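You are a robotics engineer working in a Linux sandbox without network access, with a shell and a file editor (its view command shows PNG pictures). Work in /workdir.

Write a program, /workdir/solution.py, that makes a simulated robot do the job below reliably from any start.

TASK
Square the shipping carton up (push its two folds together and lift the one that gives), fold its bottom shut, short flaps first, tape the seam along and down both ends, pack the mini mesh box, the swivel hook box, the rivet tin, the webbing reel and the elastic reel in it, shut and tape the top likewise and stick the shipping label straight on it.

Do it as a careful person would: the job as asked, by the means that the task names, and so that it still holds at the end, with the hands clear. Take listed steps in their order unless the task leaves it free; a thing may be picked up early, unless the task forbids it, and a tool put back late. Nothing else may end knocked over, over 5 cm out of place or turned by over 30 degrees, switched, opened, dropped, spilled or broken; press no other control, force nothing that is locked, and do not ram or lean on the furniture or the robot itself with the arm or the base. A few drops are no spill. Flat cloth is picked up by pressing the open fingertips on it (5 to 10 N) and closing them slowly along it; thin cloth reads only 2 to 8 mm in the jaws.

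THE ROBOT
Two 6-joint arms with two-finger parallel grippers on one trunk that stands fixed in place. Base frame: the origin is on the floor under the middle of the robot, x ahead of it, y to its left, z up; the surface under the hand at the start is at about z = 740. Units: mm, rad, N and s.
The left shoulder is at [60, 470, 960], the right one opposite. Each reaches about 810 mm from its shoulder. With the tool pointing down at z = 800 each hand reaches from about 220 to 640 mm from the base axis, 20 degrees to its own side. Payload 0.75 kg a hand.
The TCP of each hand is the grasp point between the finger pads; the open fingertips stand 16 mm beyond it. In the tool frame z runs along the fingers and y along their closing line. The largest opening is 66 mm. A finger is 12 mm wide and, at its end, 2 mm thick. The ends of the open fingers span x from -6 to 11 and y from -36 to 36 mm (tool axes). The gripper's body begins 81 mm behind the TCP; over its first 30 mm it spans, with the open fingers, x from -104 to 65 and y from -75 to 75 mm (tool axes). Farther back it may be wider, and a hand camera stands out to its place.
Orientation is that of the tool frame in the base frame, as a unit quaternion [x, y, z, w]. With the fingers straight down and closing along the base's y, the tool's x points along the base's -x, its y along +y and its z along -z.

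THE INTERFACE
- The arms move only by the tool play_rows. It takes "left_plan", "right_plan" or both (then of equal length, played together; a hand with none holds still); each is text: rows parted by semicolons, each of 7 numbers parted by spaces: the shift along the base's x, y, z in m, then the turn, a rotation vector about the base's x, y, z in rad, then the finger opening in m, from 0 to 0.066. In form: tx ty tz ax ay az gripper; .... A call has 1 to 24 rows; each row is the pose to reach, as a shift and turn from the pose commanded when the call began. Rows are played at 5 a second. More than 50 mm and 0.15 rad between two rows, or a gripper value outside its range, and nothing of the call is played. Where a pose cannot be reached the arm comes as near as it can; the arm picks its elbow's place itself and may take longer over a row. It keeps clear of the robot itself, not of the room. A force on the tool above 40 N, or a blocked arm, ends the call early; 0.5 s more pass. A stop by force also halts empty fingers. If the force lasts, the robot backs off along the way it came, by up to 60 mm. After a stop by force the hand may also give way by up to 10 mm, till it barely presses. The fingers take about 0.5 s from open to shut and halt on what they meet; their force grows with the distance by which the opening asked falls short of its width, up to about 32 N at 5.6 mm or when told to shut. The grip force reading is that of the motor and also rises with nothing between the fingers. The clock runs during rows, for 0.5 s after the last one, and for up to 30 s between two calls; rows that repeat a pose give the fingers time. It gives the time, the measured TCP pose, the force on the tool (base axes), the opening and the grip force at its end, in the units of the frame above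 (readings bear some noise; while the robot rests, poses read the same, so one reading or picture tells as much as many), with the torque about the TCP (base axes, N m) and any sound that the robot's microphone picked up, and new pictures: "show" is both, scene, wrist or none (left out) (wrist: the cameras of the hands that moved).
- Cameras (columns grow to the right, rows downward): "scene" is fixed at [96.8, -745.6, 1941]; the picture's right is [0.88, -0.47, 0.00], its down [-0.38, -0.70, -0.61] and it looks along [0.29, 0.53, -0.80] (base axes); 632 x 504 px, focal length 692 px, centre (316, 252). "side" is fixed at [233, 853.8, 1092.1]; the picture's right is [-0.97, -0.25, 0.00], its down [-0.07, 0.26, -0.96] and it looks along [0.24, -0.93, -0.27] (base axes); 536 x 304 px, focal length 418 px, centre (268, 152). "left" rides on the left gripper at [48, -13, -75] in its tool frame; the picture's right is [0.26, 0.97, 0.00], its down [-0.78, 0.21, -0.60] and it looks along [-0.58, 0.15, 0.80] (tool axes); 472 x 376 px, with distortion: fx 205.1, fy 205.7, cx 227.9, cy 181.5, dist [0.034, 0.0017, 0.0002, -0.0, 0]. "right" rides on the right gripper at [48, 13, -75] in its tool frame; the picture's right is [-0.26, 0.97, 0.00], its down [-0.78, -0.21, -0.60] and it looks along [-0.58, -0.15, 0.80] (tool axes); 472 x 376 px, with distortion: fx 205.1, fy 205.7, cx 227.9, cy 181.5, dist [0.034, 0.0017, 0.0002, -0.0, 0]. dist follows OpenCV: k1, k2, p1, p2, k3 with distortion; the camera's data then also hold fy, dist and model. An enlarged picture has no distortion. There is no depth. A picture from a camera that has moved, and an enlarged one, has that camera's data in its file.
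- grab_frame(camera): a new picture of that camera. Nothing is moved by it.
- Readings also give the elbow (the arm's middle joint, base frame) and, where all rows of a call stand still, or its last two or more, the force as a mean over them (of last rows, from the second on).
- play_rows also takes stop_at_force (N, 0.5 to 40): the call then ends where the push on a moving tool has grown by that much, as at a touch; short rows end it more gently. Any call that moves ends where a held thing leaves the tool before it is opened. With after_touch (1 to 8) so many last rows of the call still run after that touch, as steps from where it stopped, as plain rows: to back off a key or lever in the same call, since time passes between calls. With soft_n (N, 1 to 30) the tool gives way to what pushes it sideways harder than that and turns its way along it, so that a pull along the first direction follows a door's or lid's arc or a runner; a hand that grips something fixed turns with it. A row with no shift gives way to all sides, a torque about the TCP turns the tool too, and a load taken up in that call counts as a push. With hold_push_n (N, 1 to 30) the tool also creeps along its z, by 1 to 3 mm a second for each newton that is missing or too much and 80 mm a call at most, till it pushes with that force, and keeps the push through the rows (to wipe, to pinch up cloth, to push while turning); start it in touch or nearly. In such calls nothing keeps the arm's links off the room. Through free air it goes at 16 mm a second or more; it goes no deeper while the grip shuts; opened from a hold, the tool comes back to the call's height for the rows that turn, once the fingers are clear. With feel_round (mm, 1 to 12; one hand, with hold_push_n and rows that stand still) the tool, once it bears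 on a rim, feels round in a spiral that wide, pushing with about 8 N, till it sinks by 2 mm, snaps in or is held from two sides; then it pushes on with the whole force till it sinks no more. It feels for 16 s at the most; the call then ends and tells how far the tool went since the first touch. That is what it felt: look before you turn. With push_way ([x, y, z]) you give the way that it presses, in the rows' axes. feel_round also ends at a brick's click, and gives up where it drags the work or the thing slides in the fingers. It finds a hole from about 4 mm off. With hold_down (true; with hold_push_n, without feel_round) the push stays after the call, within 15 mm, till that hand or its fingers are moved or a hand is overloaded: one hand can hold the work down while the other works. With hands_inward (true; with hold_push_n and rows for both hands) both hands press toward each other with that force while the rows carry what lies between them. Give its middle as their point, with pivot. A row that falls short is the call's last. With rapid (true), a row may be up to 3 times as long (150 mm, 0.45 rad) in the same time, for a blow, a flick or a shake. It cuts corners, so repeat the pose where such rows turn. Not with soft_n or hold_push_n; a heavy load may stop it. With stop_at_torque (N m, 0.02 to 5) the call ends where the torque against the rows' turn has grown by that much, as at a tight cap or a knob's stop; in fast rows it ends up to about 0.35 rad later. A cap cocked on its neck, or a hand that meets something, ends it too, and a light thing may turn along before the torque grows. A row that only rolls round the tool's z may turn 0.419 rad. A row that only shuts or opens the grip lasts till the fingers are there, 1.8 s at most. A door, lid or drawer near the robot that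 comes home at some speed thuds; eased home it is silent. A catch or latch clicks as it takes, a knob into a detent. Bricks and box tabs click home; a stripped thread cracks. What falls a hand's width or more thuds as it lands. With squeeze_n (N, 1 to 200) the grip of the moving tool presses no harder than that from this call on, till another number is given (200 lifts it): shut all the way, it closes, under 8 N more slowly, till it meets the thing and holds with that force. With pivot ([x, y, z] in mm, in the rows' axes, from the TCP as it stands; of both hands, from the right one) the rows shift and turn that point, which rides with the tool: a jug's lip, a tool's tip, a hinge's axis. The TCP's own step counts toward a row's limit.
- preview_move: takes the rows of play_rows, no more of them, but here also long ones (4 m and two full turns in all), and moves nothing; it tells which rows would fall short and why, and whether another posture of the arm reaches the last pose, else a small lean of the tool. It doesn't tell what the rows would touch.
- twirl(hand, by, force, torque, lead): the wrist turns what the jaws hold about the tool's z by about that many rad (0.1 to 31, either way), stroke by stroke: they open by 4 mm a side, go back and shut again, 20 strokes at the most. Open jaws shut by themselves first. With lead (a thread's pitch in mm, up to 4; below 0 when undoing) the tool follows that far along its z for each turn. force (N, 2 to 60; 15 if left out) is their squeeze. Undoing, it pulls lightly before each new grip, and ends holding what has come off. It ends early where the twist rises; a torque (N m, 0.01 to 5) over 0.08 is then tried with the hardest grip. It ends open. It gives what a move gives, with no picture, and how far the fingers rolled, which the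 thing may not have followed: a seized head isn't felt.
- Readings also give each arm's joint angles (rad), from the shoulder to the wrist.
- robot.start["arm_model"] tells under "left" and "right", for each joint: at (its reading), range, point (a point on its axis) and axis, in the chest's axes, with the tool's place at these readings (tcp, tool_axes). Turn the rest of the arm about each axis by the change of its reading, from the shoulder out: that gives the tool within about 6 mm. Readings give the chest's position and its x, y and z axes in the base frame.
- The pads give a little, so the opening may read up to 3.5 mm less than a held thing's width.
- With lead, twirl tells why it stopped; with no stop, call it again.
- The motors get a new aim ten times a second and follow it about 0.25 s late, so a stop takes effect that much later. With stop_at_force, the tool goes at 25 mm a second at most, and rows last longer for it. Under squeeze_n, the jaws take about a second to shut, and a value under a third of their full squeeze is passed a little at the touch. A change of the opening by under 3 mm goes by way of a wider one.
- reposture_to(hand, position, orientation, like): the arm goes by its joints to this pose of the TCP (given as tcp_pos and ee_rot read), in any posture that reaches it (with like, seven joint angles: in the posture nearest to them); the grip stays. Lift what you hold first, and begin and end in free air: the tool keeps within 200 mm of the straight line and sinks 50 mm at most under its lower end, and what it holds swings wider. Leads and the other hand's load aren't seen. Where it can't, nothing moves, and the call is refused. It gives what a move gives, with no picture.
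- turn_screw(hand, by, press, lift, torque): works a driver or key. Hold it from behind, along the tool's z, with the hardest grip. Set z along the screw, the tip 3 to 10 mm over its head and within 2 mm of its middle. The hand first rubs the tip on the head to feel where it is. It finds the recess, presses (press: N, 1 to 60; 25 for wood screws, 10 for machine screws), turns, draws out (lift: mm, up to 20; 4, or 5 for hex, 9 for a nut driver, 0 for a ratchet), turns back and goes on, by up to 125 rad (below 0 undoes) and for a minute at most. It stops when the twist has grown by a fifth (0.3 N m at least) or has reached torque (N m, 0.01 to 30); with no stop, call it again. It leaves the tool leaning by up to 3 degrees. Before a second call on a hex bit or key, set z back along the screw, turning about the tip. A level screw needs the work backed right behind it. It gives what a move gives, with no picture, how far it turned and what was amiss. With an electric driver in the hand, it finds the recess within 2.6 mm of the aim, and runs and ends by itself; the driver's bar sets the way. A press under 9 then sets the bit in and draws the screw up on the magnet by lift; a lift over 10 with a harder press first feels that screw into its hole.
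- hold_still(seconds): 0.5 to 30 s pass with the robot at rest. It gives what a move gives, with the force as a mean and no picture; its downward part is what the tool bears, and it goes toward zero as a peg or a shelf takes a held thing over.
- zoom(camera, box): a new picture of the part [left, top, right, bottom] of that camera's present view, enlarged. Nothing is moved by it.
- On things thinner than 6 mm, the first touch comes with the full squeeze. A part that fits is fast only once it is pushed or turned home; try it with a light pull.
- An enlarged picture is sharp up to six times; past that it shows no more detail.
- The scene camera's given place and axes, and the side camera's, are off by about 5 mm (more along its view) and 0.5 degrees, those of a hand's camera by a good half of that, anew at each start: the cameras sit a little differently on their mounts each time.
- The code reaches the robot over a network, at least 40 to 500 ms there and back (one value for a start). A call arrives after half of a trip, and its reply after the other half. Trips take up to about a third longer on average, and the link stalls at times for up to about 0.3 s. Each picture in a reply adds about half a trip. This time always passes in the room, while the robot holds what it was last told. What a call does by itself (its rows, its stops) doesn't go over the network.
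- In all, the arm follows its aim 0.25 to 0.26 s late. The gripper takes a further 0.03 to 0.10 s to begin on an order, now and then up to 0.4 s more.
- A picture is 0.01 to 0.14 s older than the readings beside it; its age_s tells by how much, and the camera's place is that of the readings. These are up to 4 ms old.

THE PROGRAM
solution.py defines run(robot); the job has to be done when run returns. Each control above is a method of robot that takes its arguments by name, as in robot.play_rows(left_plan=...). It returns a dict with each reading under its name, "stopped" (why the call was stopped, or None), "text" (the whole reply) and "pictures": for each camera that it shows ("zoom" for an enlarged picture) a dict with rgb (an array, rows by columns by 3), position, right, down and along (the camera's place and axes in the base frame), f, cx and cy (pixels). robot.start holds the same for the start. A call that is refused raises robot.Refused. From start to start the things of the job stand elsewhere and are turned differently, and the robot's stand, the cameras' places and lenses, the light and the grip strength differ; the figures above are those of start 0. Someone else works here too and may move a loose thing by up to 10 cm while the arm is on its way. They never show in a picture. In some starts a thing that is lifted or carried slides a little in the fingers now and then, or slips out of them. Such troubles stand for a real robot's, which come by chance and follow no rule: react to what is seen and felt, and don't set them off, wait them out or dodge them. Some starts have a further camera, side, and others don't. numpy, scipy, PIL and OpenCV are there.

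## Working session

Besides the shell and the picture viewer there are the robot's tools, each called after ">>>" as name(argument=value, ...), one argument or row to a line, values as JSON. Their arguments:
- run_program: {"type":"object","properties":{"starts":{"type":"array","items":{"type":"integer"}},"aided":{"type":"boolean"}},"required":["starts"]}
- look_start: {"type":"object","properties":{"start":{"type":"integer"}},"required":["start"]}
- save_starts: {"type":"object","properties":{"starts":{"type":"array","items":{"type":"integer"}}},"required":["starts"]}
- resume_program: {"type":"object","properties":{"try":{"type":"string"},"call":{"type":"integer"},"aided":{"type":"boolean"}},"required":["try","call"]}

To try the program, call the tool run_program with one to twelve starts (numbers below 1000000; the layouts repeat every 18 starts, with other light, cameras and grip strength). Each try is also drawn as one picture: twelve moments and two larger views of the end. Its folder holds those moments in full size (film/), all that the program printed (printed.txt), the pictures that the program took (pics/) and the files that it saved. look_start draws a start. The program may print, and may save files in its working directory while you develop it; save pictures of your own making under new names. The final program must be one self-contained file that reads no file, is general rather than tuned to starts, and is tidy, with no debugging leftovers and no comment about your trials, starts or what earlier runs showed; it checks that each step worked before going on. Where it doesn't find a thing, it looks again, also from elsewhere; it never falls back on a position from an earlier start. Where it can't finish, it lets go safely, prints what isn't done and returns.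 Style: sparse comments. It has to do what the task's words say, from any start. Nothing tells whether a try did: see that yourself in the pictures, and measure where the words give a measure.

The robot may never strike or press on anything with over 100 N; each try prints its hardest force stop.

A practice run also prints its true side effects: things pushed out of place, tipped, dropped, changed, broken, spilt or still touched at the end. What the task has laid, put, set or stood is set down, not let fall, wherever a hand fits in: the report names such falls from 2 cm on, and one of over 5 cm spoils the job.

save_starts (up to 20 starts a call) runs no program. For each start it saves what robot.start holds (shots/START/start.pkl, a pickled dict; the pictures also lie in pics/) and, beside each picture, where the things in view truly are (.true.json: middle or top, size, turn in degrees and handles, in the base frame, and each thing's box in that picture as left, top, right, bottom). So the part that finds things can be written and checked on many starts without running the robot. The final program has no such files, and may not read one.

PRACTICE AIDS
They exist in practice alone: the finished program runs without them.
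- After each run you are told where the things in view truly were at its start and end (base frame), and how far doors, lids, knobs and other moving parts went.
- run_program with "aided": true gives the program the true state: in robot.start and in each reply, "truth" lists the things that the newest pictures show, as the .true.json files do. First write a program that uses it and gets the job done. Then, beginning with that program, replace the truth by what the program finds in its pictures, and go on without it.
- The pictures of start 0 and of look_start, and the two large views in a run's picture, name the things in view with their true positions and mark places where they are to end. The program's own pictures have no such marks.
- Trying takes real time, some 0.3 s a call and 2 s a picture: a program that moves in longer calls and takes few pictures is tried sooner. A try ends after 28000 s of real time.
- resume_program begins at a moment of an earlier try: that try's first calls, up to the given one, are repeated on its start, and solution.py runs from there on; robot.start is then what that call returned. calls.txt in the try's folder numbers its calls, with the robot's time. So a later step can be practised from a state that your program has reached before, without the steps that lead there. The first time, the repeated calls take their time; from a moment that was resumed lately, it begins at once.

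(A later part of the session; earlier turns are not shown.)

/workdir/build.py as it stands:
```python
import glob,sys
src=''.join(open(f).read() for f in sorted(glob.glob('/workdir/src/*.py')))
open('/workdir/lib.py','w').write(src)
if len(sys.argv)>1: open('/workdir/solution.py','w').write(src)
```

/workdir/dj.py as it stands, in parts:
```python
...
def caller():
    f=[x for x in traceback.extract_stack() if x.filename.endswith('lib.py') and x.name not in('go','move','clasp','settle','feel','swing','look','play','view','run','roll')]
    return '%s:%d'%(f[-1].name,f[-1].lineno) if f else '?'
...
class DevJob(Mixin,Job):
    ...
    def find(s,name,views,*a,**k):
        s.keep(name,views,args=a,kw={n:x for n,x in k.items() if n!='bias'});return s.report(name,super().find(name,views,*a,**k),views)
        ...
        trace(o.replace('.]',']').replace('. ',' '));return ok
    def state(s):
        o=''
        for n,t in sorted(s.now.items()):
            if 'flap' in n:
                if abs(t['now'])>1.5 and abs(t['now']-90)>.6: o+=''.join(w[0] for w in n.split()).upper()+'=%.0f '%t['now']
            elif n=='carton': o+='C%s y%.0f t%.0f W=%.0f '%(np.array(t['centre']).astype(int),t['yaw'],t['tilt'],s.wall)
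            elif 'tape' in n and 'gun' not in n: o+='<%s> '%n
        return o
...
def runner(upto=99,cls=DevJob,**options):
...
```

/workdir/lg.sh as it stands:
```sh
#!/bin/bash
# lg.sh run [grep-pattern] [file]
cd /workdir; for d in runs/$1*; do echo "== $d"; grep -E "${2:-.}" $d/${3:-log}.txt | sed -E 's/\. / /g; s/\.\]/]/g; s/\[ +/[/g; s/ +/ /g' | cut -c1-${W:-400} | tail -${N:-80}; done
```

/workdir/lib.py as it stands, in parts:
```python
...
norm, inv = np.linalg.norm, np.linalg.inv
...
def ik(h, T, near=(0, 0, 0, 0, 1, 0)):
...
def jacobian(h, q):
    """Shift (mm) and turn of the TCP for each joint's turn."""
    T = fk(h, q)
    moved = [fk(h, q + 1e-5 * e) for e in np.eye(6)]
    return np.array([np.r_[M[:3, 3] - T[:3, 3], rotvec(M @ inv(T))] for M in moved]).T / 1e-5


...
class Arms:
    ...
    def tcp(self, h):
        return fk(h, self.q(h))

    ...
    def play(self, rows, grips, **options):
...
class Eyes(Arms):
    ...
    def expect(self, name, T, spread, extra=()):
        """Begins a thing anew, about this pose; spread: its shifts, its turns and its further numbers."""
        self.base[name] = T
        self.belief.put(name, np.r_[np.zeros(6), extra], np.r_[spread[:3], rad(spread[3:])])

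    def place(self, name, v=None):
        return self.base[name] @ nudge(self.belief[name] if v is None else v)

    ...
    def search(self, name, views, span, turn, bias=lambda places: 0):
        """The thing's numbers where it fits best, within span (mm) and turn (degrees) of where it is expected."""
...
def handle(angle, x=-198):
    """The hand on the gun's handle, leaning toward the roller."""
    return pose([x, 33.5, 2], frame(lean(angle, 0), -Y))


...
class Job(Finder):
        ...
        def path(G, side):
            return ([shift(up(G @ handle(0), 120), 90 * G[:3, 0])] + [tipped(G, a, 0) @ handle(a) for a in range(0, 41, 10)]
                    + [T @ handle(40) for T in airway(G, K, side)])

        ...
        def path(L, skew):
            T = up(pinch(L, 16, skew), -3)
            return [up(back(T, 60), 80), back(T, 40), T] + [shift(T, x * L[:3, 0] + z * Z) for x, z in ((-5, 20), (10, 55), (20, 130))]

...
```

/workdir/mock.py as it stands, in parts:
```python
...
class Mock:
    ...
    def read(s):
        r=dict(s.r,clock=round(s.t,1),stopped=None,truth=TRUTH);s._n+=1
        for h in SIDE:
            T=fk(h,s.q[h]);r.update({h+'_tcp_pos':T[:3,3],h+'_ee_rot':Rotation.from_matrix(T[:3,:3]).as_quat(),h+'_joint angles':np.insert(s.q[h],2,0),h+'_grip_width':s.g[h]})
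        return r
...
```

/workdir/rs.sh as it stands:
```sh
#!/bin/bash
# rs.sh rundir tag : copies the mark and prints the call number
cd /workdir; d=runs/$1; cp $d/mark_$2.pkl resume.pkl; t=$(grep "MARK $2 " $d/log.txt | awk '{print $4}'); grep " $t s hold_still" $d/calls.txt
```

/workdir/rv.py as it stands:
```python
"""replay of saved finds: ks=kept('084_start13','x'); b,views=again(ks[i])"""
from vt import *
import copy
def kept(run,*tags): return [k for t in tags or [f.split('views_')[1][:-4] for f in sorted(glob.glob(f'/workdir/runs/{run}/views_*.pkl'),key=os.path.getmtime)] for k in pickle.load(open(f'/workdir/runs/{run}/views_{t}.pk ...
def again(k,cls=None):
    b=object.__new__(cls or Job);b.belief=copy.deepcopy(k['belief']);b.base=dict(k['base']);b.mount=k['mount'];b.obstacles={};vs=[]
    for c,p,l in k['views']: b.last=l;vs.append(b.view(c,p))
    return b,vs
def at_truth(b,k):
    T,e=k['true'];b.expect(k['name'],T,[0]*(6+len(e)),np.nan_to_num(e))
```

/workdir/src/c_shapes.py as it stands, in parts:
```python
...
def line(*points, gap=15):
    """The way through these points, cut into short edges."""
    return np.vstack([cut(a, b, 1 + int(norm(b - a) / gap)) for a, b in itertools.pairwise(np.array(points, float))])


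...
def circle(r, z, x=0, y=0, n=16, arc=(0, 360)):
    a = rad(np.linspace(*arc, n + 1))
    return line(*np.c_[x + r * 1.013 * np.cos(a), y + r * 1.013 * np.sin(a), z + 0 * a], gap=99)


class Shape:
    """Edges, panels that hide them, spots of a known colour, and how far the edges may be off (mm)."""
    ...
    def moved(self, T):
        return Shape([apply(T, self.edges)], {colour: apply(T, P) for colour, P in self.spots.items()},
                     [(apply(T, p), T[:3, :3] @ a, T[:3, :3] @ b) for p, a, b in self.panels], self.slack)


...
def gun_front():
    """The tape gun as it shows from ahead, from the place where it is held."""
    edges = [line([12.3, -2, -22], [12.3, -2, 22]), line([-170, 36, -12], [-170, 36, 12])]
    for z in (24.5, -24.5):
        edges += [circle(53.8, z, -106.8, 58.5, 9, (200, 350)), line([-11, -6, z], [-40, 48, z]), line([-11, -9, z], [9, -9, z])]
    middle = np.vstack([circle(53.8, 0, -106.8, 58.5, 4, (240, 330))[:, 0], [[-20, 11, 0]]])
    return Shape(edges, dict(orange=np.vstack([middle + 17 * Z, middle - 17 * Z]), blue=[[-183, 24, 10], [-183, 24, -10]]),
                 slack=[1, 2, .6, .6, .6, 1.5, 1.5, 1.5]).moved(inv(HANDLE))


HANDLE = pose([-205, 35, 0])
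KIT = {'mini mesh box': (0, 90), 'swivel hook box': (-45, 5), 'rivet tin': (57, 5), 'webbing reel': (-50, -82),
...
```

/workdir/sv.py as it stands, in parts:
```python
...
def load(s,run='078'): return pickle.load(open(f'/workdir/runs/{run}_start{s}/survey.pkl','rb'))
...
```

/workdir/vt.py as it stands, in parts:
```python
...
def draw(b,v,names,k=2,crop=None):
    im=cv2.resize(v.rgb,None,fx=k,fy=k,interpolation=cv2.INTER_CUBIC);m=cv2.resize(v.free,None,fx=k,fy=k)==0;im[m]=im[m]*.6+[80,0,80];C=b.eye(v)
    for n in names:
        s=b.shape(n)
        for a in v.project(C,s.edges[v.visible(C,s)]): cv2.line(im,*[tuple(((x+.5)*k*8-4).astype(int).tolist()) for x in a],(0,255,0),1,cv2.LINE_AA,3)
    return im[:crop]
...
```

```bash
cd /workdir; for s in 3 9 13; do N=14 W=260 ./lg.sh 086_start$s "MARK [3-9]|!!|Fail|STOP|OFF|lib.py|tube|find carton"; done
```

```text
== runs/086_start3
OFF 169.8 [3, 7] False
 seek:959 find tube right 0.90 at[392 -14] err[-0.3 2.4 0 ] -0.1 v[93] true[93]
MARK 3 t 212.5 real 170 cpu 15 C[392 -14 742] y-91 t0 W=93 
!! see_carton:1288 find carton left+right 0.62 at[338 -45] err[-0.5 1.4 0 ] 5.5 v[-4 1 -2 -1 -1 0] true[-11 -0 0 0 0 0] CHEAT
MARK 4 t 264.6 real 205 cpu 17 C[287 -115 876] y-47 t90 W=101 
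lib.py", line 1294, in fold_short / lib.py", line 1430, in centre_carton / lib.py", line 1415, in carry_carton / lib.py", line 443, in swing / lib.Failed: the right hand cannot reach [237 -142 933] / 
== runs/086_start9
OFF 183.7 [3, 7] False
OFF 193.0 [1, 7] False
OFF 199.1 [7] False
 seek:959 find tube right 0.90 at[391 -14] err[1.1 0.4 0 ] -0.6 v[94] true[93]
MARK 3 t 223.7 real 176 cpu 14 C[391 -14 742] y-91 t0 W=93 
OFF 242.1 [4, 7] False
OFF 250.3 [3, 8] False
!! see_carton:1288 find carton left+right FAIL 0.36 at[380 22] err[-17.9 -42 0 ] -21.0 v[0 0 0 0 0 0] true[27 0 0 0 -0 0] CHEAT
MARK 4 t 277.5 real 212 cpu 16 C[330 -49 876] y-9 t90 W=63 
 see_carton:1288 find carton left+right 0.88 at[375 -8] err[0.4 -0.6 0 ] 0.7 v[16 0 -0 1 -1 -0] true[16 0 -0 0 -0 0]
OFF 349.4 [2, 7] False
STOP 397.0 stopped in row 18 (left hand): the force on the tool passed its limit at 52 N (the readings are from (array([309., 45., 976]), [1.19, 0.47, 1.23, -0.38, 1.45, 2.3]) (array([468., -29., 939]), [0.74, 0.7, 0.96, 0.27, 1.18, -0.4])
!! see_carton:1288 find carton left+right FAIL 0.31 at[334 6] err[41.4 -14.8 0 ] -46.3 v[16 84 -0 84 -1 -0] true[36 -1 -1 3 -1 0] CHEAT
lib.py", line 1309, in fold_short / lib.py", line 1430, in centre_carton / lib.py", line 1415, in carry_carton / lib.py", line 443, in swing / lib.Failed: the left hand cannot reach [285 143 928] / 
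== runs/086_start13
!! approach:980 find kit left 0.96 at[496 354] err[6.2 -6.6 0 ] -0.6
!! seek:959 find kit left 0.98 at[476 383] err[7.5 -5.2 0 ] -0.7
OFF 158.8 [8, 3] False
 seek:959 find tube right 0.90 at[393 -9] err[0.4 -3.7 0 ] -1.3 v[93] true[93]
MARK 3 t 198.7 real 169 cpu 16 C[393 -9 742] y-90 t0 W=93 
!! see_carton:1288 find carton left+right FAIL 0.38 at[376 14] err[-14.3 -34.3 0 ] -14.0 v[0 0 0 0 0 0] true[27 0 0 -0 0 0] CHEAT
MARK 4 t 246.6 real 205 cpu 18 C[318 -50 876] y-16 t90 W=63 
 see_carton:1288 find carton left+right 0.81 at[375 -5] err[0.6 -6.4 0 ] 1.0 v[17 -0 2 -1 -3 1] true[16 0 0 -0 -0 0]
OFF 288.8 [26] False
OFF 349.2 [10, 5] False
!! see_carton:1288 find carton left+right FAIL 0.28 at[410 -27] err[-34.6 15.8 0 ] -46.0 v[17 84 2 84 -3 1] true[39 12 -28 5 -2 0] CHEAT
lib.py", line 1298, in fold_short / lib.py", line 1323, in crack_short / lib.py", line 443, in swing / lib.Failed: the right hand cannot reach [568 18 1005] / 
```

```bash
cd /workdir; for s in 0 7; do N=90 W=170 ./lg.sh 086_start$s "MARK ([4-9]|1)|!!|Fail|STOP|OFF|lib.py"; done
```

```text
== runs/086_start0
MARK 1 t 86.9 real 62 cpu 6 C[445 -60 742] y-84 t0 W=2 
OFF 176.4 [7, 3] False
OFF 238.5 [7, 2] False
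MARK 4 t 272.9 real 212 cpu 16 C[318 -84 876] y-32 t90 W=93 
MARK 5 t 365.3 real 285 cpu 19 C[314 -75 876] y-32 t90 W=88 LBF=88 RBF=85 
MARK 6 t 431.5 real 338 cpu 23 BBF=17 C[315 -80 876] y-34 t90 W=90 FBF=23 LBF=88 RBF=85 
!! see_gun:1533 find held gun left 0.72 roller[214 5 12] err[-4 -2 -15] rot[1 -1 -2] H[-223 34 2] a39 CHEAT
MARK 7 t 645.2 real 546 cpu 30 C[319 -78 876] y-32 t90 W=89 
MARK 8 t 695.6 real 587 cpu 33 C[300 -79 792] y145 t90 W=89 
MARK 9 t 773.2 real 653 cpu 36 BTF=-43 C[300 -74 792] y145 t90 W=89 FTF=-44 
MARK 10 t 1025.3 real 856 cpu 40 BTF=-43 C[299 -73 792] y145 t90 W=89 FTF=-44 
MARK 11 t 1110.2 real 932 cpu 42 BTF=-43 C[300 -72 792] y145 t90 W=89 FTF=-44 LTF=86 RTF=84 
MARK 12 t 1162.2 real 972 cpu 44 BTF=16 C[299 -74 792] y145 t90 W=89 FTF=32 LTF=86 RTF=85 
!! see_gun:1533 find held gun left 0.79 roller[210 12 13] err[-0 -1 -17] rot[-0 -1 -0] H[-221 34 -1] a40 CHEAT
MARK 13 t 1371.7 real 1199 cpu 50 C[303 -70 792] y147 t90 W=89 
MARK 14 t 1462.8 real 1286 cpu 51 C[301 -68 792] y146 t90 W=89 
!! approach:980 find tray left 0.81 at[495 384] err[-10.4 2.8 0 ] -4.0
MARK 15 t 1494.0 real 1311 cpu 52 C[301 -68 792] y146 t90 W=89 
== runs/086_start7
MARK 1 t 75.5 real 57 cpu 6 C[479 42 742] y-102 t0 W=2 
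MARK 4 t 211.7 real 174 cpu 14 C[320 -83 876] y-28 t90 W=88 
MARK 5 t 294.9 real 243 cpu 17 C[323 -74 876] y-27 t90 W=88 LBF=89 RBF=86 
MARK 6 t 350.5 real 291 cpu 20 BBF=17 C[326 -79 876] y-28 t90 W=89 FBF=22 LBF=88 RBF=86 
!! see_gun:1533 find held gun left 0.69 roller[215 9 13] err[-5 -1 -18] rot[0 -1 -1] H[-222 34 -1] a40 CHEAT
MARK 7 t 519.7 real 472 cpu 28 C[325 -74 876] y-28 t90 W=88 
MARK 8 t 561.1 real 507 cpu 31 C[297 -80 792] y145 t90 W=88 
MARK 9 t 622.1 real 564 cpu 34 BTF=-42 C[296 -79 792] y145 t90 W=88 FTF=-43 
MARK 10 t 800.5 real 722 cpu 39 BTF=-42 C[294 -78 792] y144 t90 W=88 FTF=-43 
MARK 11 t 875.2 real 787 cpu 41 BTF=-42 C[295 -74 792] y144 t90 W=88 FTF=-43 LTF=85 RTF=84 
MARK 12 t 922.1 real 824 cpu 44 BTF=16 C[296 -74 792] y145 t90 W=90 FTF=32 LTF=86 RTF=85 
!! see_carton:1288 find carton right 0.93 at[345 -0] err[1.1 -1.6 0 ] -0.5 v[0 26 89 94 93 93] true[-0 90 90 90 90 90] CHEAT
OFF 993.8 [7] False
OFF 997.1 [7] False
!! see_carton:1288 find carton left+right 0.66 at[345 1] err[-0.9 -0.2 0 ] -0.2 v[-1 88 65 91 83 90] true[-1 90 90 90 90 90] CHEAT
MARK 13 t 1086.8 real 1030 cpu 49 C[297 -72 792] y146 t90 W=89 
MARK 14 t 1165.0 real 1107 cpu 50 C[295 -72 792] y145 t90 W=89 
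MARK 15 t 1166.1 real 1108 cpu 50 C[295 -72 792] y145 t90 W=89 
```

View /workdir/runs/086_start0/film.png

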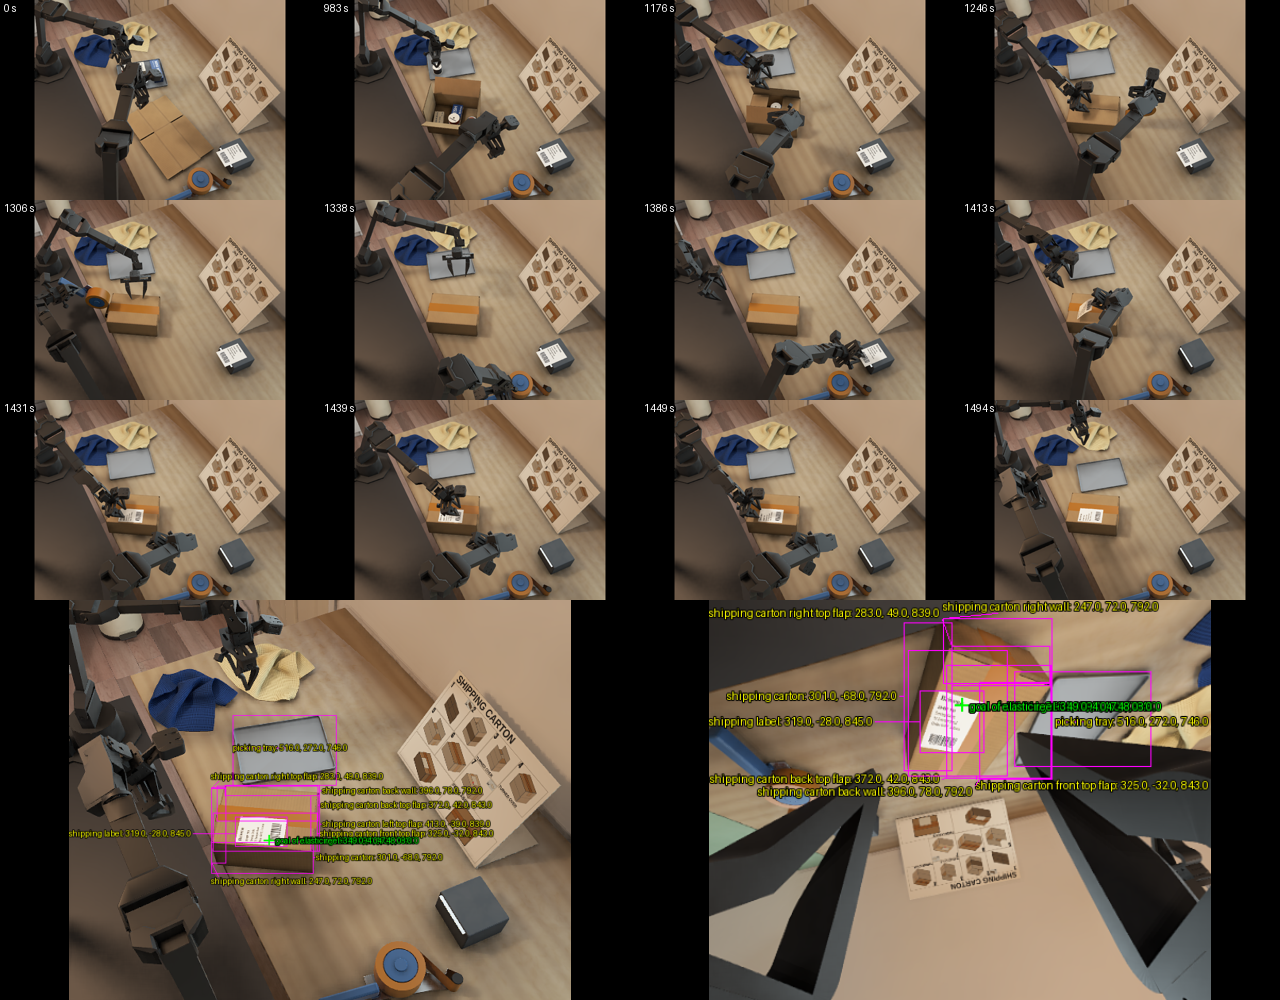

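```bash
cd /workdir; N=90 W=130 ./lg.sh 086_start0 "roll|held"; for s in 0 3 9 13; do N=12 W=200 ./lg.sh 086_start$s "stand" trace; done
```

```text
== runs/086_start0
 stroke:1550 roll (210, 5, 0) true [214 5 12] slant 1 H [-206 36 2] a39 g21.7
!! see_gun:1533 find held gun left 0.72 roller[214 5 12] err[-4 -2 -15] rot[1 -1 -2] H[-223 34 2] a39 CHEAT
 stroke:1553 roll (170, -30, -10) true [171 0 -32] slant -10 H [-207 36 1] a40 g21.7
 stroke:1554 roll (138, -42, -12) true [142 -3 -45] slant -12 H [-207 36 0] a39 g21.8
 stroke:1555 roll (136, -42, -12) true [136 2 -44] slant -9 H [-207 38 -0] a41 g22.0
 stroke:1556 roll (136, -8, -12) true [135 5 -34] slant -6 H [-206 38 0] a41 g22.9
 stroke:1557 roll (139, 42, -8) true [137 10 61] slant -7 H [-209 37 0] a40 g21.5
 stroke:1558 roll (108, 20, 0) true [113 8 17] slant 1 H [-209 38 0] a41 g21.9
 stroke:1559 roll (108, 17, 0) true [113 9 16] slant 1 H [-210 37 0] a41 g21.9
 see_gun:1533 find held gun left 0.89 roller[112 7 17] err[0 -3 -3] rot[-2 -1 -0] H[-213 36 1] a41
 stroke:1561 roll (50, 17, 0) true [63 1 16] slant 1 H [-209 37 -0] a41 g21.9
 see_gun:1533 find held gun left 0.93 roller[63 1 16] err[2 -2 0] rot[-0 -1 0] H[-209 36 0] a41
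 stroke:1568 roll (-55, 17, 15) true [-47 3 16] slant 16 H [-210 37 -0] a41 g21.9
 stroke:1569 roll (-108, 17, 25) true [-95 -1 16] slant 28 H [-209 39 -1] a41 g21.9
 stroke:1570 roll (-142, -15, 48) true [-161 -6 -35] slant 44 H [-210 38 -1] a41 g21.5
 stroke:1571 roll (-136, -15, 48) true [-135 -5 -29] slant 43 H [-211 37 -1] a40 g22.3
 stroke:1572 roll (-136, -48, 48) true [-134 -5 -57] slant 44 H [-210 39 -1] a40 g22.5
 stroke:1573 roll (-139, -52, 28) true [-155 -5 -56] slant 23 H [-212 36 -0] a39 g22.5
 stroke:1574 roll (-165, 45, 8) true [-192 1 35] slant 2 H [-212 38 -0] a41 g21.8
 stroke:1550 roll (210, 5, 0) true [210 12 13] slant -1 H [-204 34 -1] a41 g21.8
!! see_gun:1533 find held gun left 0.79 roller[210 12 13] err[-0 -1 -17] rot[-0 -1 -0] H[-221 34 -1] a40 CHEAT
 stroke:1553 roll (170, -30, -10) true [165 1 -28] slant -10 H [-204 35 -1] a41 g21.8
 stroke:1554 roll (138, -42, -12) true [134 3 -43] slant -13 H [-203 35 -2] a42 g21.8
 stroke:1555 roll (136, -42, -12) true [136 1 -45] slant -9 H [-204 36 -2] a42 g21.8
 stroke:1556 roll (136, -8, -12) true [136 5 -19] slant -4 H [-203 36 -1] a43 g22.4
 stroke:1557 roll (139, 42, -8) true [134 19 44] slant -7 H [-205 36 -2] a44 g21.6
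 stroke:1558 roll (108, 20, 0) true [113 9 16] slant 2 H [-206 36 -2] a43 g21.8
 stroke:1559 roll (108, 17, 0) true [113 5 16] slant 2 H [-205 36 -3] a43 g21.8
 see_gun:1533 find held gun left 0.91 roller[113 5 16] err[-4 -1 -2] rot[1 -1 -2] H[-208 34 -2] a42
 stroke:1561 roll (50, 17, 0) true [56 -0 15] slant 2 H [-207 36 -3] a43 g21.8
 see_gun:1533 find held gun left 0.93 roller[56 -0 15] err[-1 -3 0] rot[-1 -1 -1] H[-207 34 -1] a42
 stroke:1568 roll (-55, 17, 15) true [-45 4 16] slant 18 H [-205 36 -3] a42 g21.8
 stroke:1569 roll (-108, 17, 25) true [-97 -2 16] slant 29 H [-205 37 -3] a42 g21.8
 stroke:1570 roll (-142, -15, 48) true [-160 -7 -36] slant 45 H [-206 37 -3] a43 g21.7
 stroke:1571 roll (-136, -15, 48) true [-135 -1 -24] slant 45 H [-207 37 -3] a43 g22.2
 stroke:1572 roll (-136, -48, 48) true [-136 3 -49] slant 45 H [-207 36 -3] a43 g22.2
 stroke:1573 roll (-139, -52, 28) true [-151 -4 -56] slant 25 H [-208 35 -3] a42 g22.3
 stroke:1574 roll (-165, 45, 8) true [-186 5 37] slant 3 H [-208 37 -4] a44 g21.7
== runs/086_start0
233.0 stand:1263 l p[394 137 847] e[-1 0 -1] r0 F[-3 1 4] g66 | r p[390 -158 847] e[-2 -4 -4] r0 F[-4 -2 3] g0 | 
234.0 stand:1264 r p[392 -152 849] e[-1 2 -2] r0 F[0 -0 -5] g0 | 
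234.9 stand:1264 r p[393 -154 851] e[1 0 0] r0 F[6 2 -5] g0 | 
236.1 stand:1265 l p[395 120 846] e[-1 0 -2] r0 F[-4 2 3] g66 | r p[392 -137 849] e[-0 0 1] r0 F[-5 -2 2] g0 | 
238.5 stand:1266 l p[403 117 847] e[7 2 -1] r1 F[1 7 -5] g66 | r p[397 -132 849] e[4 0 1] r1 F[-2 -8 3] g0 | 
246.4 stand:1267 l p[260 50 889] e[-4 -11 -1] r2 F[-7 10 1] g66 | r p[485 -72 881] e[4 -7 -9] r2 F[-2 -8 1] g0 | 
248.2 stand:1268 l p[261 57 876] e[-3 -4 4] r1 F[-10 4 7] g66 | r p[486 -67 873] e[4 -2 1] r1 F[6 -8 3] g0 | 
249.3 stand:1269 l p[259 72 875] e[8 3 -1] r1 F[1 -5 -4] g66 | r p[480 -58 876] e[-15 15 0] r2 F[-8 -5 1] g0 | 
250.9 stand:1270 l p[209 93 954] e[-2 1 -1] r1 F[-0 -1 -4] g66 | r p[514 -112 953] e[0 4 -2] r1 F[2 0 -4] g0 | 
== runs/086_start3
225.7 stand:1263 l p[391 140 848] e[-2 0 0] r0 F[-3 1 3] g66 | r p[386 -149 852] e[-2 2 1] r0 F[-4 -3 2] g0 | 
226.6 stand:1264 l p[393 139 847] e[-0 -1 -1] r0 F[-3 1 2] g66 | r p[391 -152 850] e[2 -1 -1] r0 F[-4 -2 3] g0 | 
227.5 stand:1264 r p[388 -151 851] e[-0 0 -0] r0 F[1 1 -5] g0 | 
228.6 stand:1265 l p[395 122 847] e[1 -0 -1] r0 F[-3 2 4] g66 | r p[387 -133 848] e[-2 1 0] r0 F[-4 -3 3] g0 | 
231.0 stand:1266 l p[399 118 848] e[4 0 0] r1 F[-0 6 2] g66 | r p[396 -130 849] e[6 -0 1] r1 F[0 -7 2] g0 | 
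238.7 stand:1267 l p[263 54 888] e[-1 -6 -2] r2 F[-7 10 1] g66 | r p[483 -69 883] e[2 -4 -7] r1 F[-0 -8 1] g0 | 
240.2 stand:1268 l p[274 59 878] e[9 -1 6] r1 F[-5 1 4] g66 | r p[470 -54 874] e[-11 11 2] r1 F[7 -2 5] g0 | 
241.7 stand:1269 l p[249 71 872] e[-1 2 -4] r1 F[1 -6 -4] g66 | r p[494 -72 873] e[-1 1 -3] r1 F[-10 -4 1] g0 | 
243.3 stand:1270 l p[207 89 955] e[-3 -2 0] r0 F[-0 0 -4] g66 | r p[516 -115 956] e[2 1 1] r0 F[2 1 -4] g0 | 
== runs/086_start9
237.3 stand:1263 l p[393 139 848] e[-2 1 0] r0 F[-3 1 4] g66 | r p[386 -153 852] e[-2 -1 0] r0 F[-2 -2 1] g0 | 
238.4 stand:1264 l p[395 137 848] e[-0 -1 -0] r0 F[-3 1 4] g66 | r p[388 -153 850] e[-1 -1 -1] r0 F[-5 -2 1] g0 | 
239.6 stand:1265 l p[396 121 849] e[0 0 1] r0 F[-3 2 4] g66 | r p[388 -134 848] e[-1 1 0] r0 F[-4 -2 2] g0 | 
242.1 stand:1266 l p[401 117 849] e[5 1 0] r1 F[1 6 3] g66 | r p[394 -131 848] e[5 -0 0] r1 F[-1 -7 1] g0 | 
250.3 stand:1267 l p[261 52 886] e[-4 -9 -4] r2 F[-7 9 1] g66 | r p[483 -69 882] e[2 -5 -8] r2 F[-0 -7 1] g0 | 
251.9 stand:1268 l p[274 60 877] e[9 -1 5] r1 F[-2 1 3] g66 | r p[457 -42 874] e[-24 23 2] r3 F[2 -2 3] g0 | 
254.2 stand:1269 l p[248 69 873] e[-2 1 -3] r0 F[1 -6 -4] g66 | r p[506 -81 875] e[10 -8 -1] r2 F[-10 -4 0] g0 | 
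255.6 stand:1270 l p[211 90 954] e[0 -2 -1] r1 F[1 0 -3] g66 | r p[516 -116 957] e[3 -0 2] r0 F[2 1 -2] g0 | 
== runs/086_start13
211.1 stand:1263 l p[392 140 849] e[-4 1 1] r0 F[-3 1 4] g66 | r p[391 -152 853] e[1 0 2] r0 F[-3 -2 3] g0 | 
211.9 stand:1264 l p[395 139 846] e[-1 0 -2] r0 F[-3 2 4] g66 | r p[390 -152 850] e[-0 -0 -1] r0 F[1 -0 2] g0 | 
212.7 stand:1264 l p[395 137 847] e[-0 -1 -1] r1 F[-3 1 -0] g66 | 
213.6 stand:1265 l p[399 121 849] e[2 1 1] r0 F[-2 3 2] g66 | r p[389 -136 847] e[-1 -1 -1] r0 F[-4 -3 2] g0 | 
215.8 stand:1266 l p[402 118 849] e[6 2 1] r1 F[1 4 2] g66 | r p[395 -133 847] e[4 -2 -1] r1 F[-3 -7 1] g0 | 
223.2 stand:1267 l p[261 53 886] e[-4 -8 -4] r2 F[-7 9 1] g66 | r p[485 -69 883] e[3 -4 -7] r2 F[-1 -8 0] g0 | 
224.6 stand:1268 l p[263 56 875] e[-2 -4 3] r1 F[-6 1 3] g66 | r p[470 -54 873] e[-11 11 1] r2 F[5 -2 3] g0 | 
225.9 stand:1269 l p[259 73 875] e[8 4 -1] r2 F[1 -5 -4] g66 | r p[492 -71 875] e[-3 2 -1] r1 F[-11 -4 1] g0 | 
227.3 stand:1270 l p[211 90 953] e[0 -2 -2] r1 F[1 -0 -3] g66 | r p[521 -116 955] e[8 0 -0] r0 F[1 1 -4] g0 | 
```

```bash
cd /workdir; python3 - <<'E'
s=open('dj.py').read()
s=s.replace("    def state(s):","""    def play(s,rows,grips,**k):
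        c0=dict(s.cmd);ok=super().play(rows,grips,**k)
        with open('plays.pkl','ab') as f: pickle.dump(dict(at=caller(),ok=ok,k=k,hands=list(grips),c0=c0,cmd=dict(s.cmd),last={a:b for a,b in s.last.items() if a not in('pictures','truth')}),f)
        return ok
    def state(s):""")
open('dj.py','w').write(s)
E
cat > solution.py <<'E'
import sys; sys.path.insert(0,'/workdir')
from dj import *
run=runner(4,CHEAT=('tube','carton','held gun'),GUNTRUTH=True,SNAP=('stand',))
E
./rs.sh 086_start9 3
cat > t.py <<'E'
from rv import *
from PIL import Image
tiles=[]
for S in (0,7):
  for k in [k for k in kept(f'086_start{S}','7','13') if k['name']=='held gun'][::3]:
    b,vs=again(k);ok=b.find('held gun',vs,*k['args'],**k['kw']);tiles.append(draw(b,vs[0],['held gun'],3)[::-1,::-1][:800,520:980])
Image.fromarray(np.hstack(tiles)).save('v/a.png')
E
python3 t.py
```

```text
118 223.7 s hold_still
```

View /workdir/v/a.png

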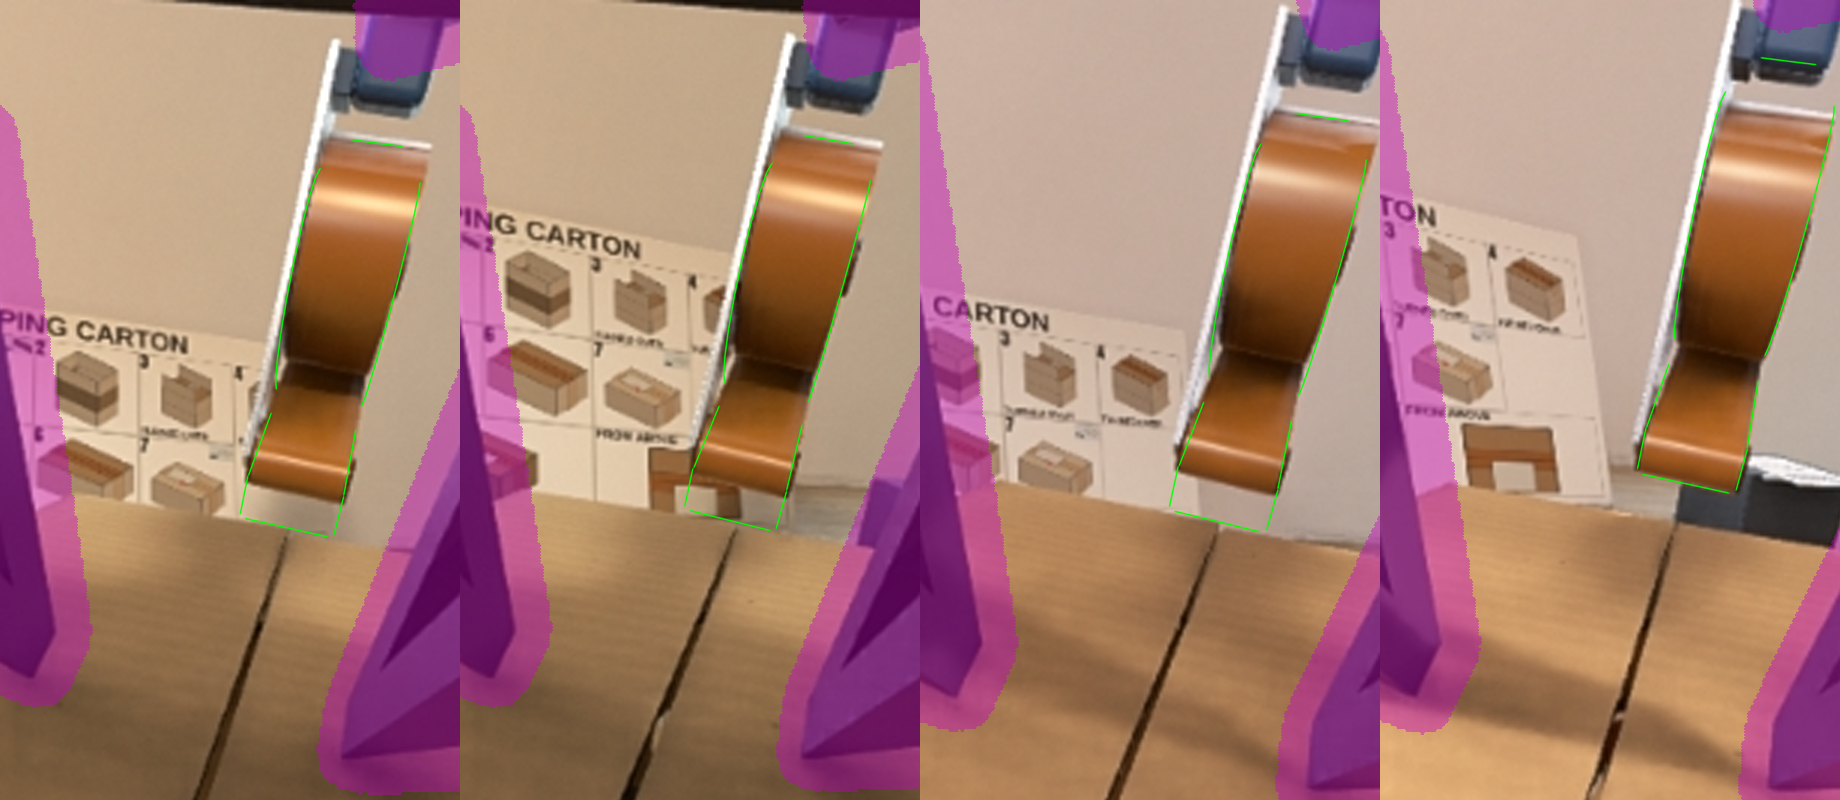

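```bash
cd /workdir; python3 - <<'E'
p='src/c_shapes.py';s=open(p).read()
a=s.index("    edges = [line([12.3, -2, -22]");b=s.index("HANDLE = pose")
s=s[:a]+'''    edges = [line([x, y, -z], [x, y, z], gap=6) for x, y, z in ((12.3, -2, 21), (-152, 29, 21), (-170, 36, 12))]
    for z in (24.5, -24.5):
        edges += [circle(53.8, z, -106.8, 58.5, 9, (200, 350)), line([-11, -6, z], [-40, 48, z]), line([-11, -9, z], [9, -9, z])]
    middle = np.vstack([circle(53.8, 0, -106.8, 58.5, 4, (222, 330))[:, 0], [[-20, 11, 0], [2, -12, 0], [7, -10, 0]]])
    return Shape(edges, dict(orange=np.vstack([middle + 17 * Z, middle - 17 * Z]), blue=[[-176, 24, 8], [-176, 24, -8]]),
                 slack=[1, 3, 3, .6, .6, .6, 1.5, 1.5, 1.5]).moved(inv(HANDLE))


'''+s[b:]
open(p,'w').write(s)
E
python3 build.py; cat > t.py <<'E'
from rv import *
from PIL import Image
tiles=[]
ks=[k for S in (0,7) for k in kept(f'086_start{S}','7','13') if k['name']=='held gun']
ks+=[k for S in (0,13,16) for i,k in enumerate([k for k in kept(f'085_start{S}','x') if k['name']=='held gun']) if i in(0,6)]
for k in ks:
    b,vs=again(k);v=vs[len(vs)//2];b.last=k['views'][len(vs)//2][2];T=k['true'][0];o=''
    for H in (handle(38,-208),handle(33,-195),handle(45,-225)):
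        b,vs=again(k);b.expect('held gun',b.tcp('right')@inv(H)@HANDLE,[0]*6)
        ok=b.find('held gun',[v],0,spread=[8,2,4,3,5,2],least=.6);o+=' %s %s'%(ok,(((b.place('held gun')-T)@inv(HANDLE))[:3,3]@b.place('carton')[:3,:3]).round())
    print(k['at'],o)
E
python3 t.py
```

```text
see_gun:1533  True [ 1. -3.  2.] True [ 0. -2.  2.] True [ 1. -2.  1.]
see_gun:1533  True [ 5. -3.  0.] True [ 5. -3.  1.] True [ 5. -3.  1.]
see_gun:1533  True [-1. -2. -3.] True [ 2. -2.  0.] True [-1. -2. -3.]
see_gun:1533  True [ 4. -3. -0.] True [ 4. -2. -0.] True [ 4. -2. -0.]
see_gun:1533  True [-2.  0. -3.] True [ 1. -0.  1.] True [-2. -0. -3.]
see_gun:1533  True [-1. -3.  0.] True [-1. -3.  0.] True [-1. -3.  0.]
see_gun:1533  True [ 2. -1. -0.] True [ 2. -1. -0.] True [-0. -1.  1.]
see_gun:1533  True [-3.  1. -3.] True [-3.  1. -3.] True [-3.  1. -3.]
see_gun:1533  True [ 1. -1.  1.] True [ 2. -1.  0.] True [ 1. -1.  1.]
see_gun:1533  True [1. 3. 1.] True [1. 3. 0.] True [1. 3. 0.]
see_gun:1533  True [1. 3. 0.] True [1. 3. 0.] True [1. 3. 0.]
see_gun:1533  True [ 3.  3. -1.] True [4. 3. 4.] True [-1.  2. -3.]
fetch_gun:1513  True [ 4. -4.  0.] True [ 4. -4.  0.] True [ 4. -4.  0.]
stroke:1539  True [ 1. -3. -3.] True [ 1. -3. -3.] True [ 1. -3. -3.]
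fetch_gun:1513  True [ 8. -4.  0.] True [ 8. -4.  1.] True [ 8. -3.  0.]
stroke:1539  True [ 8. -0.  0.] True [ 8. -0.  0.] True [8. 0. 0.]
fetch_gun:1513  True [ 8. -0.  0.] True [8. 0. 0.] True [8. 0. 0.]
stroke:1539  True [ 6. -2. -4.] True [ 9. -1. -1.] False [ 10.  22. -22.]
```

>>> resume_program(
  try="086_start9",
  call=118,
  aided=true,
)

```text
start 9: the program ran to its end; ended at 282 s after 33 calls; force stops 0; side effects: picking tray was pushed out of place; picture: runs/087_start9/film.png
truly, at the start (base frame, mm): shipping carton middle [473.0, 58.0, 742.0], turned -86.0 degrees; mini mesh box middle [523.0, 319.0, 762.0], turned -92.0 degrees; shipping carton inside top [428.0, 55.0, 828.0], turned -86.0 degrees; swivel hook box middle [440.0, 368.0, 757.0], turned -92.0 degrees; rivet tin middle [436.0, 266.0, 756.0], turned -92.0 degrees; webbing reel middle [354.0, 376.0, 759.0], turned -92.0 degrees; elastic reel middle [349.0, 276.0, 765.0], turned -92.0 degrees; shipping label middle [671.0, -377.0, 815.0], turned -62.0 degrees; shipping carton back bottom flap middle [391.0, -118.0, 752.0], turned to 0.0 degrees (shut 90.0, open 0.0); shipping carton front bottom flap middle [379.0, 52.0, 742.0], turned to 0.0 degrees (shut 90.0, open 0.0); shipping carton back wall middle [484.0, -111.0, 752.0], turned to 178.0 degrees (shut 90.0, open 0.0); shipping carton left bottom flap middle [380.0, 87.0, 749.0], turned to 0.0 degrees (shut 90.0, open 0.0); picking tray middle [433.0, 323.0, 746.0], turned -92.0 degrees; shipping carton left wall middle [470.0, 93.0, 749.0], turned to 2.0 degrees (shut 90.0, open 0.0); shipping carton back top flap middle [578.0, -105.0, 752.0], turned to 0.0 degrees (shut 90.0, open 0.0);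 blue tape gun middle [434.0, -308.0, 769.0], turned 16.0 degrees
truly, at the end (base frame, mm): shipping carton middle [320.0, -56.0, 876.0], turned -12.0 degrees; mini mesh box middle [522.0, 410.0, 762.0], turned -93.0 degrees; shipping carton inside top [338.0, 29.0, 921.0], turned -12.0 degrees; swivel hook box middle [440.0, 460.0, 757.0], turned -93.0 degrees; rivet tin middle [434.0, 357.0, 756.0], turned -93.0 degrees; webbing reel middle [353.0, 469.0, 759.0], turned -93.0 degrees; elastic reel middle [348.0, 369.0, 765.0], turned -93.0 degrees; shipping label middle [671.0, -377.0, 815.0], turned -62.0 degrees; shipping carton front bottom flap middle [320.0, -56.0, 970.0], turned to 0.1 degrees (shut 90.0, open 0.0); shipping carton left bottom flap middle [255.0, 37.0, 966.0], turned to 0.0 degrees (shut 90.0, open 0.0); shipping carton back bottom flap middle [429.0, 79.0, 970.0], turned to -0.0 degrees (shut 90.0, open 0.0); shipping carton left wall middle [255.0, 37.0, 876.0], turned to 62.2 degrees (shut 90.0, open 0.0); shipping carton right bottom flap middle [493.0, -14.0, 966.0], turned to 0.0 degrees (shut 90.0, open 0.0); shipping carton back wall middle [429.0, 79.0, 876.0], turned to 117.8 degrees (shut 90.0, open 0.0); shipping carton right wall middle [493.0, -14.0, 876.0], turned to 62.2 degrees (shut 90.0, open 0.0); shipping carton left top flap middle [255.0, 37.0, 787.0], turned to 0.0 degrees (shut 90.0, open 0.0)
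truly, parts that move: shipping carton back bottom flap turns from 90 (shut) to 0 (open) degrees: 0 at the start, 0 to 0 on the way, -0 at the end; shipping carton front bottom flap turns from 90 (shut) to 0 (open) degrees: 0 at the start, 0 to 0.1 on the way, 0.1 at the end; shipping carton back wall turns from 90 (shut) to 0 (open) degrees: 178 at the start, 45 to 178 on the way, 117.8 at the end; shipping carton left bottom flap turns from 90 (shut) to 0 (open) degrees: 0 at the start, 0 to 0 on the way, 0 at the end; shipping carton left wall turns from 90 (shut) to 0 (open) degrees: 2 at the start, 2 to 135 on the way, 62.2 at the end; shipping carton back top flap turns from 90 (shut) to 0 (open) degrees: 0 at the start, 0 to 0 on the way, 0 at the end; shipping carton left top flap turns from 90 (shut) to 0 (open) degrees: 0 at the start, 0 to 0 on the way, 0 at the end; shipping carton front top flap turns from 90 (shut) to 0 (open) degrees: 0 at the start, -0.2 to 0.1 on the way, -0.2 at the end
```

```bash
cd /workdir; N=12 W=240 ./lg.sh 087 "stand" trace; cat > pl.py <<'E'
"""torque against believed command: python3 pl.py run [pattern]"""
import os,sys;os.environ['NOBUILD']='1'
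from dev import *
KP=np.array([70,250,220,55,60,10.])
def plays(run):
    o=[];f=open(f'/workdir/runs/{run}/plays.pkl','rb')
    while 1:
        try:o.append(pickle.load(f))
        except EOFError:return o
def both(p,h):
    l=p['last'];q=np.delete(l[h+'_joint angles'],2);w=np.r_[l[h+'_wrist_force'],np.array(l[h+'_moment'])*1000];J=jacobian(h,q);a=ik(h,p['cmd'][h],q)
    return q,(a-q if a is not None else q*np.nan)*1000,J.T@w/KP,J
if __name__=='__main__':
  for p in plays(sys.argv[1]):
    if sys.argv[2] in p['at']:
      for h in p['hands']:
        q,d,t,J=both(p,h);print(p['last']['clock'],p['at'],h[0],'P' if 'hold_push_n' in p['k'] else ' ',d.round().astype(int),t.round().astype(int),'mm',(J[:3]@(t-d)/1000).round().astype(int))
E
python3 pl.py 087_start9 stand
```

```text
== runs/087_start9
237.3 stand:1263 l p[393 140 847] e[-1 2 -1] r0 F[-3 2 4] g66 | r p[386 -155 850] e[-2 -2 -1] r0 F[-4 -2 2] g0 | C[391 -14 742] y-91 t0 W=93 
238.9 stand:1264 l p[395 139 845] e[-0 1 -3] r1 F[-2 1 -2] g66 | r p[387 -152 850] e[-1 0 -1] r0 F[-4 -2 2] g0 | C[391 -14 742] y-91 t0 W=93 
240.3 stand:1264 l p[395 138 847] e[0 -0 -1] r0 F[-2 0 -5] g66 | C[391 -14 742] y-91 t0 W=93 
242.0 stand:1265 l p[393 119 849] e[-2 -1 1] r1 F[-3 3 4] g66 | r p[390 -135 848] e[1 1 0] r0 F[-4 -2 2] g0 | C[391 -14 742] y-91 t0 W=93 
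245.0 stand:1266 l p[401 117 849] e[5 1 1] r1 F[0 6 3] g66 | r p[395 -131 848] e[5 0 0] r1 F[-1 -7 2] g0 | C[396 -8 742] y-92 t0 W=90 
253.4 stand:1267 l p[260 52 887] e[-4 -9 -3] r1 F[-7 9 1] g66 | r p[484 -69 882] e[2 -5 -8] r2 F[-1 -8 0] g0 | C[316 -101 881] y-28 t89 W=88 
255.4 stand:1268 l p[264 56 875] e[-1 -5 3] r1 F[-5 1 2] g66 | r p[471 -53 873] e[-10 11 1] r1 F[6 -1 3] g0 | C[309 -48 876] y-11 t90 W=47 
257.5 stand:1269 l p[259 75 873] e[8 6 -3] r2 F[1 -5 -4] g66 | r p[491 -70 874] e[-4 3 -2] r1 F[-8 -3 2] g0 | C[320 -56 876] y-12 t90 W=62 
259.6 stand:1270 l p[209 90 958] e[-1 -1 3] r0 F[0 -1 -4] g66 | r p[517 -117 956] e[3 -1 1] r0 F[2 1 -3] g0 | C[320 -56 876] y-12 t90 W=62 
237.3 stand:1263 l   [  5   8 -14   4   3   1] [  4  -6   1  -6 -13   1] mm [-5  1  6]
237.3 stand:1263 r   [  5  15 -19  -1  -3   5] [10 -1  5 -9 13 -6] mm [-11   0   3]
238.9 stand:1264 l   [ 3 -5 -9  2 -2  3] [ 6  4  5 -9  3  1] mm [-8  1 -8]
238.9 stand:1264 r   [  0  12 -15 -17   1  19] [10 -1  4 -9 13 -7] mm [-8  2  3]
240.3 stand:1264 l   [  3 -10  -4   4  -8  -3] [ 5 10  7 -7 19  5] mm [ -7   1 -16]
242.0 stand:1265 l   [-1 10 -7  8 10  7] [  2  -5   1  -6 -17  -2] mm [-5 -1 10]
242.0 stand:1265 r   [ 3  9  0  8 -4 -6] [ 14  -1   6 -11  14  -8] mm [-9  3  3]
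245.0 stand:1266 l P [ 30   8  -2 -13   1   3] [-32  -4   1  10  -8   3] mm [25 21  7]
245.0 stand:1266 r P [29  5 -1  0  8 -4] [-29  -2   4  -3  -3   3] mm [ 20 -20   0]
253.4 stand:1267 l P [-32 -16  22 -35  -3  42] [19  0 13 14  3 -3] mm [-21  -7  -9]
253.4 stand:1267 r P [ 51   6  -7   2  16 -11] [-43   1   4 -14   6   7] mm [ 36 -42  -3]
255.4 stand:1268 l P [-26   6  13  -4  -3  20] [27 -4 -1 -5  5 -2] mm [-22 -16   7]
255.4 stand:1268 r P [16 20  4  0 12  0] [-43  -9  -9   8 -14  -1] mm [ 34 -20  19]
257.5 stand:1269 l   [ 24 -13   5  -7  -6  -9] [ 8  6 -3 -5 13 -4] mm [ 4  0 -8]
257.5 stand:1269 r   [-10  15  -9   0   1   7] [26  0  7 -3 29  3] mm [-21  13   5]
259.6 stand:1270 l   [-2 -4 -2 -1 -1  9] [ 3  5  4  5  9 -5] mm [-3  0 -7]
259.6 stand:1270 r   [  2 -25  12  -1  -2  -6] [ -6   6   2  -7 -10   2] mm [  6  -3 -15]
```

```bash
cd /workdir
cat > t.py <<'E'
from rv import *
from PIL import Image
import re
rows=[]
for S in (0,7):
  calls=open(f'runs/086_start{S}/calls.txt').read().split('\n');log_=open(f'runs/086_start{S}/log.txt').read()
  for tag in ('7','13'):
    k=[k for k in kept(f'086_start{S}',tag) if k['name']=='roll' and k['stop'][1]==42][0]
    t=re.search(f'MARK {tag} t (\S+)',log_)[1];n=int([c for c in calls if f' {t} s hold_still' in c][0].split()[0])
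    P=[f for f in sorted(glob.glob(f'runs/086_start{S}/pics/*.png')) if int(os.path.basename(f).split('_')[0])<n][-4:]
    rows.append(np.hstack([k['views'][1][1]['rgb'][::-1,::-1][:,100:400]]+[np.array(Image.open(f))[:,40:432] for f in P]))
Image.fromarray(np.vstack(rows)).save('v/a.png')
E
python3 t.py 2>&1 | grep -v -i -E "warn|t=re"
```

```text
Traceback (most recent call last):
  File "/workdir/t.py", line 11, in <module>
    rows.append(np.hstack([k['views'][1][1]['rgb'][::-1,::-1][:,100:400]]+[np.array(Image.open(f))[:,40:432] for f in P]))
                ~~~~~~~~~^^^^^^^^^^^^^^^^^^^^^^^^^^^^^^^^^^^^^^^^^^^^^^^^^^^^^^^^^^^^^^^^^^^^^^^^^^^^^^^^^^^^^^^^^^^^^^^^
ValueError: all the input array dimensions except for the concatenation axis must match exactly, but along dimension 0, the array at index 0 has size 376 and the array at index 3 has size 504
```

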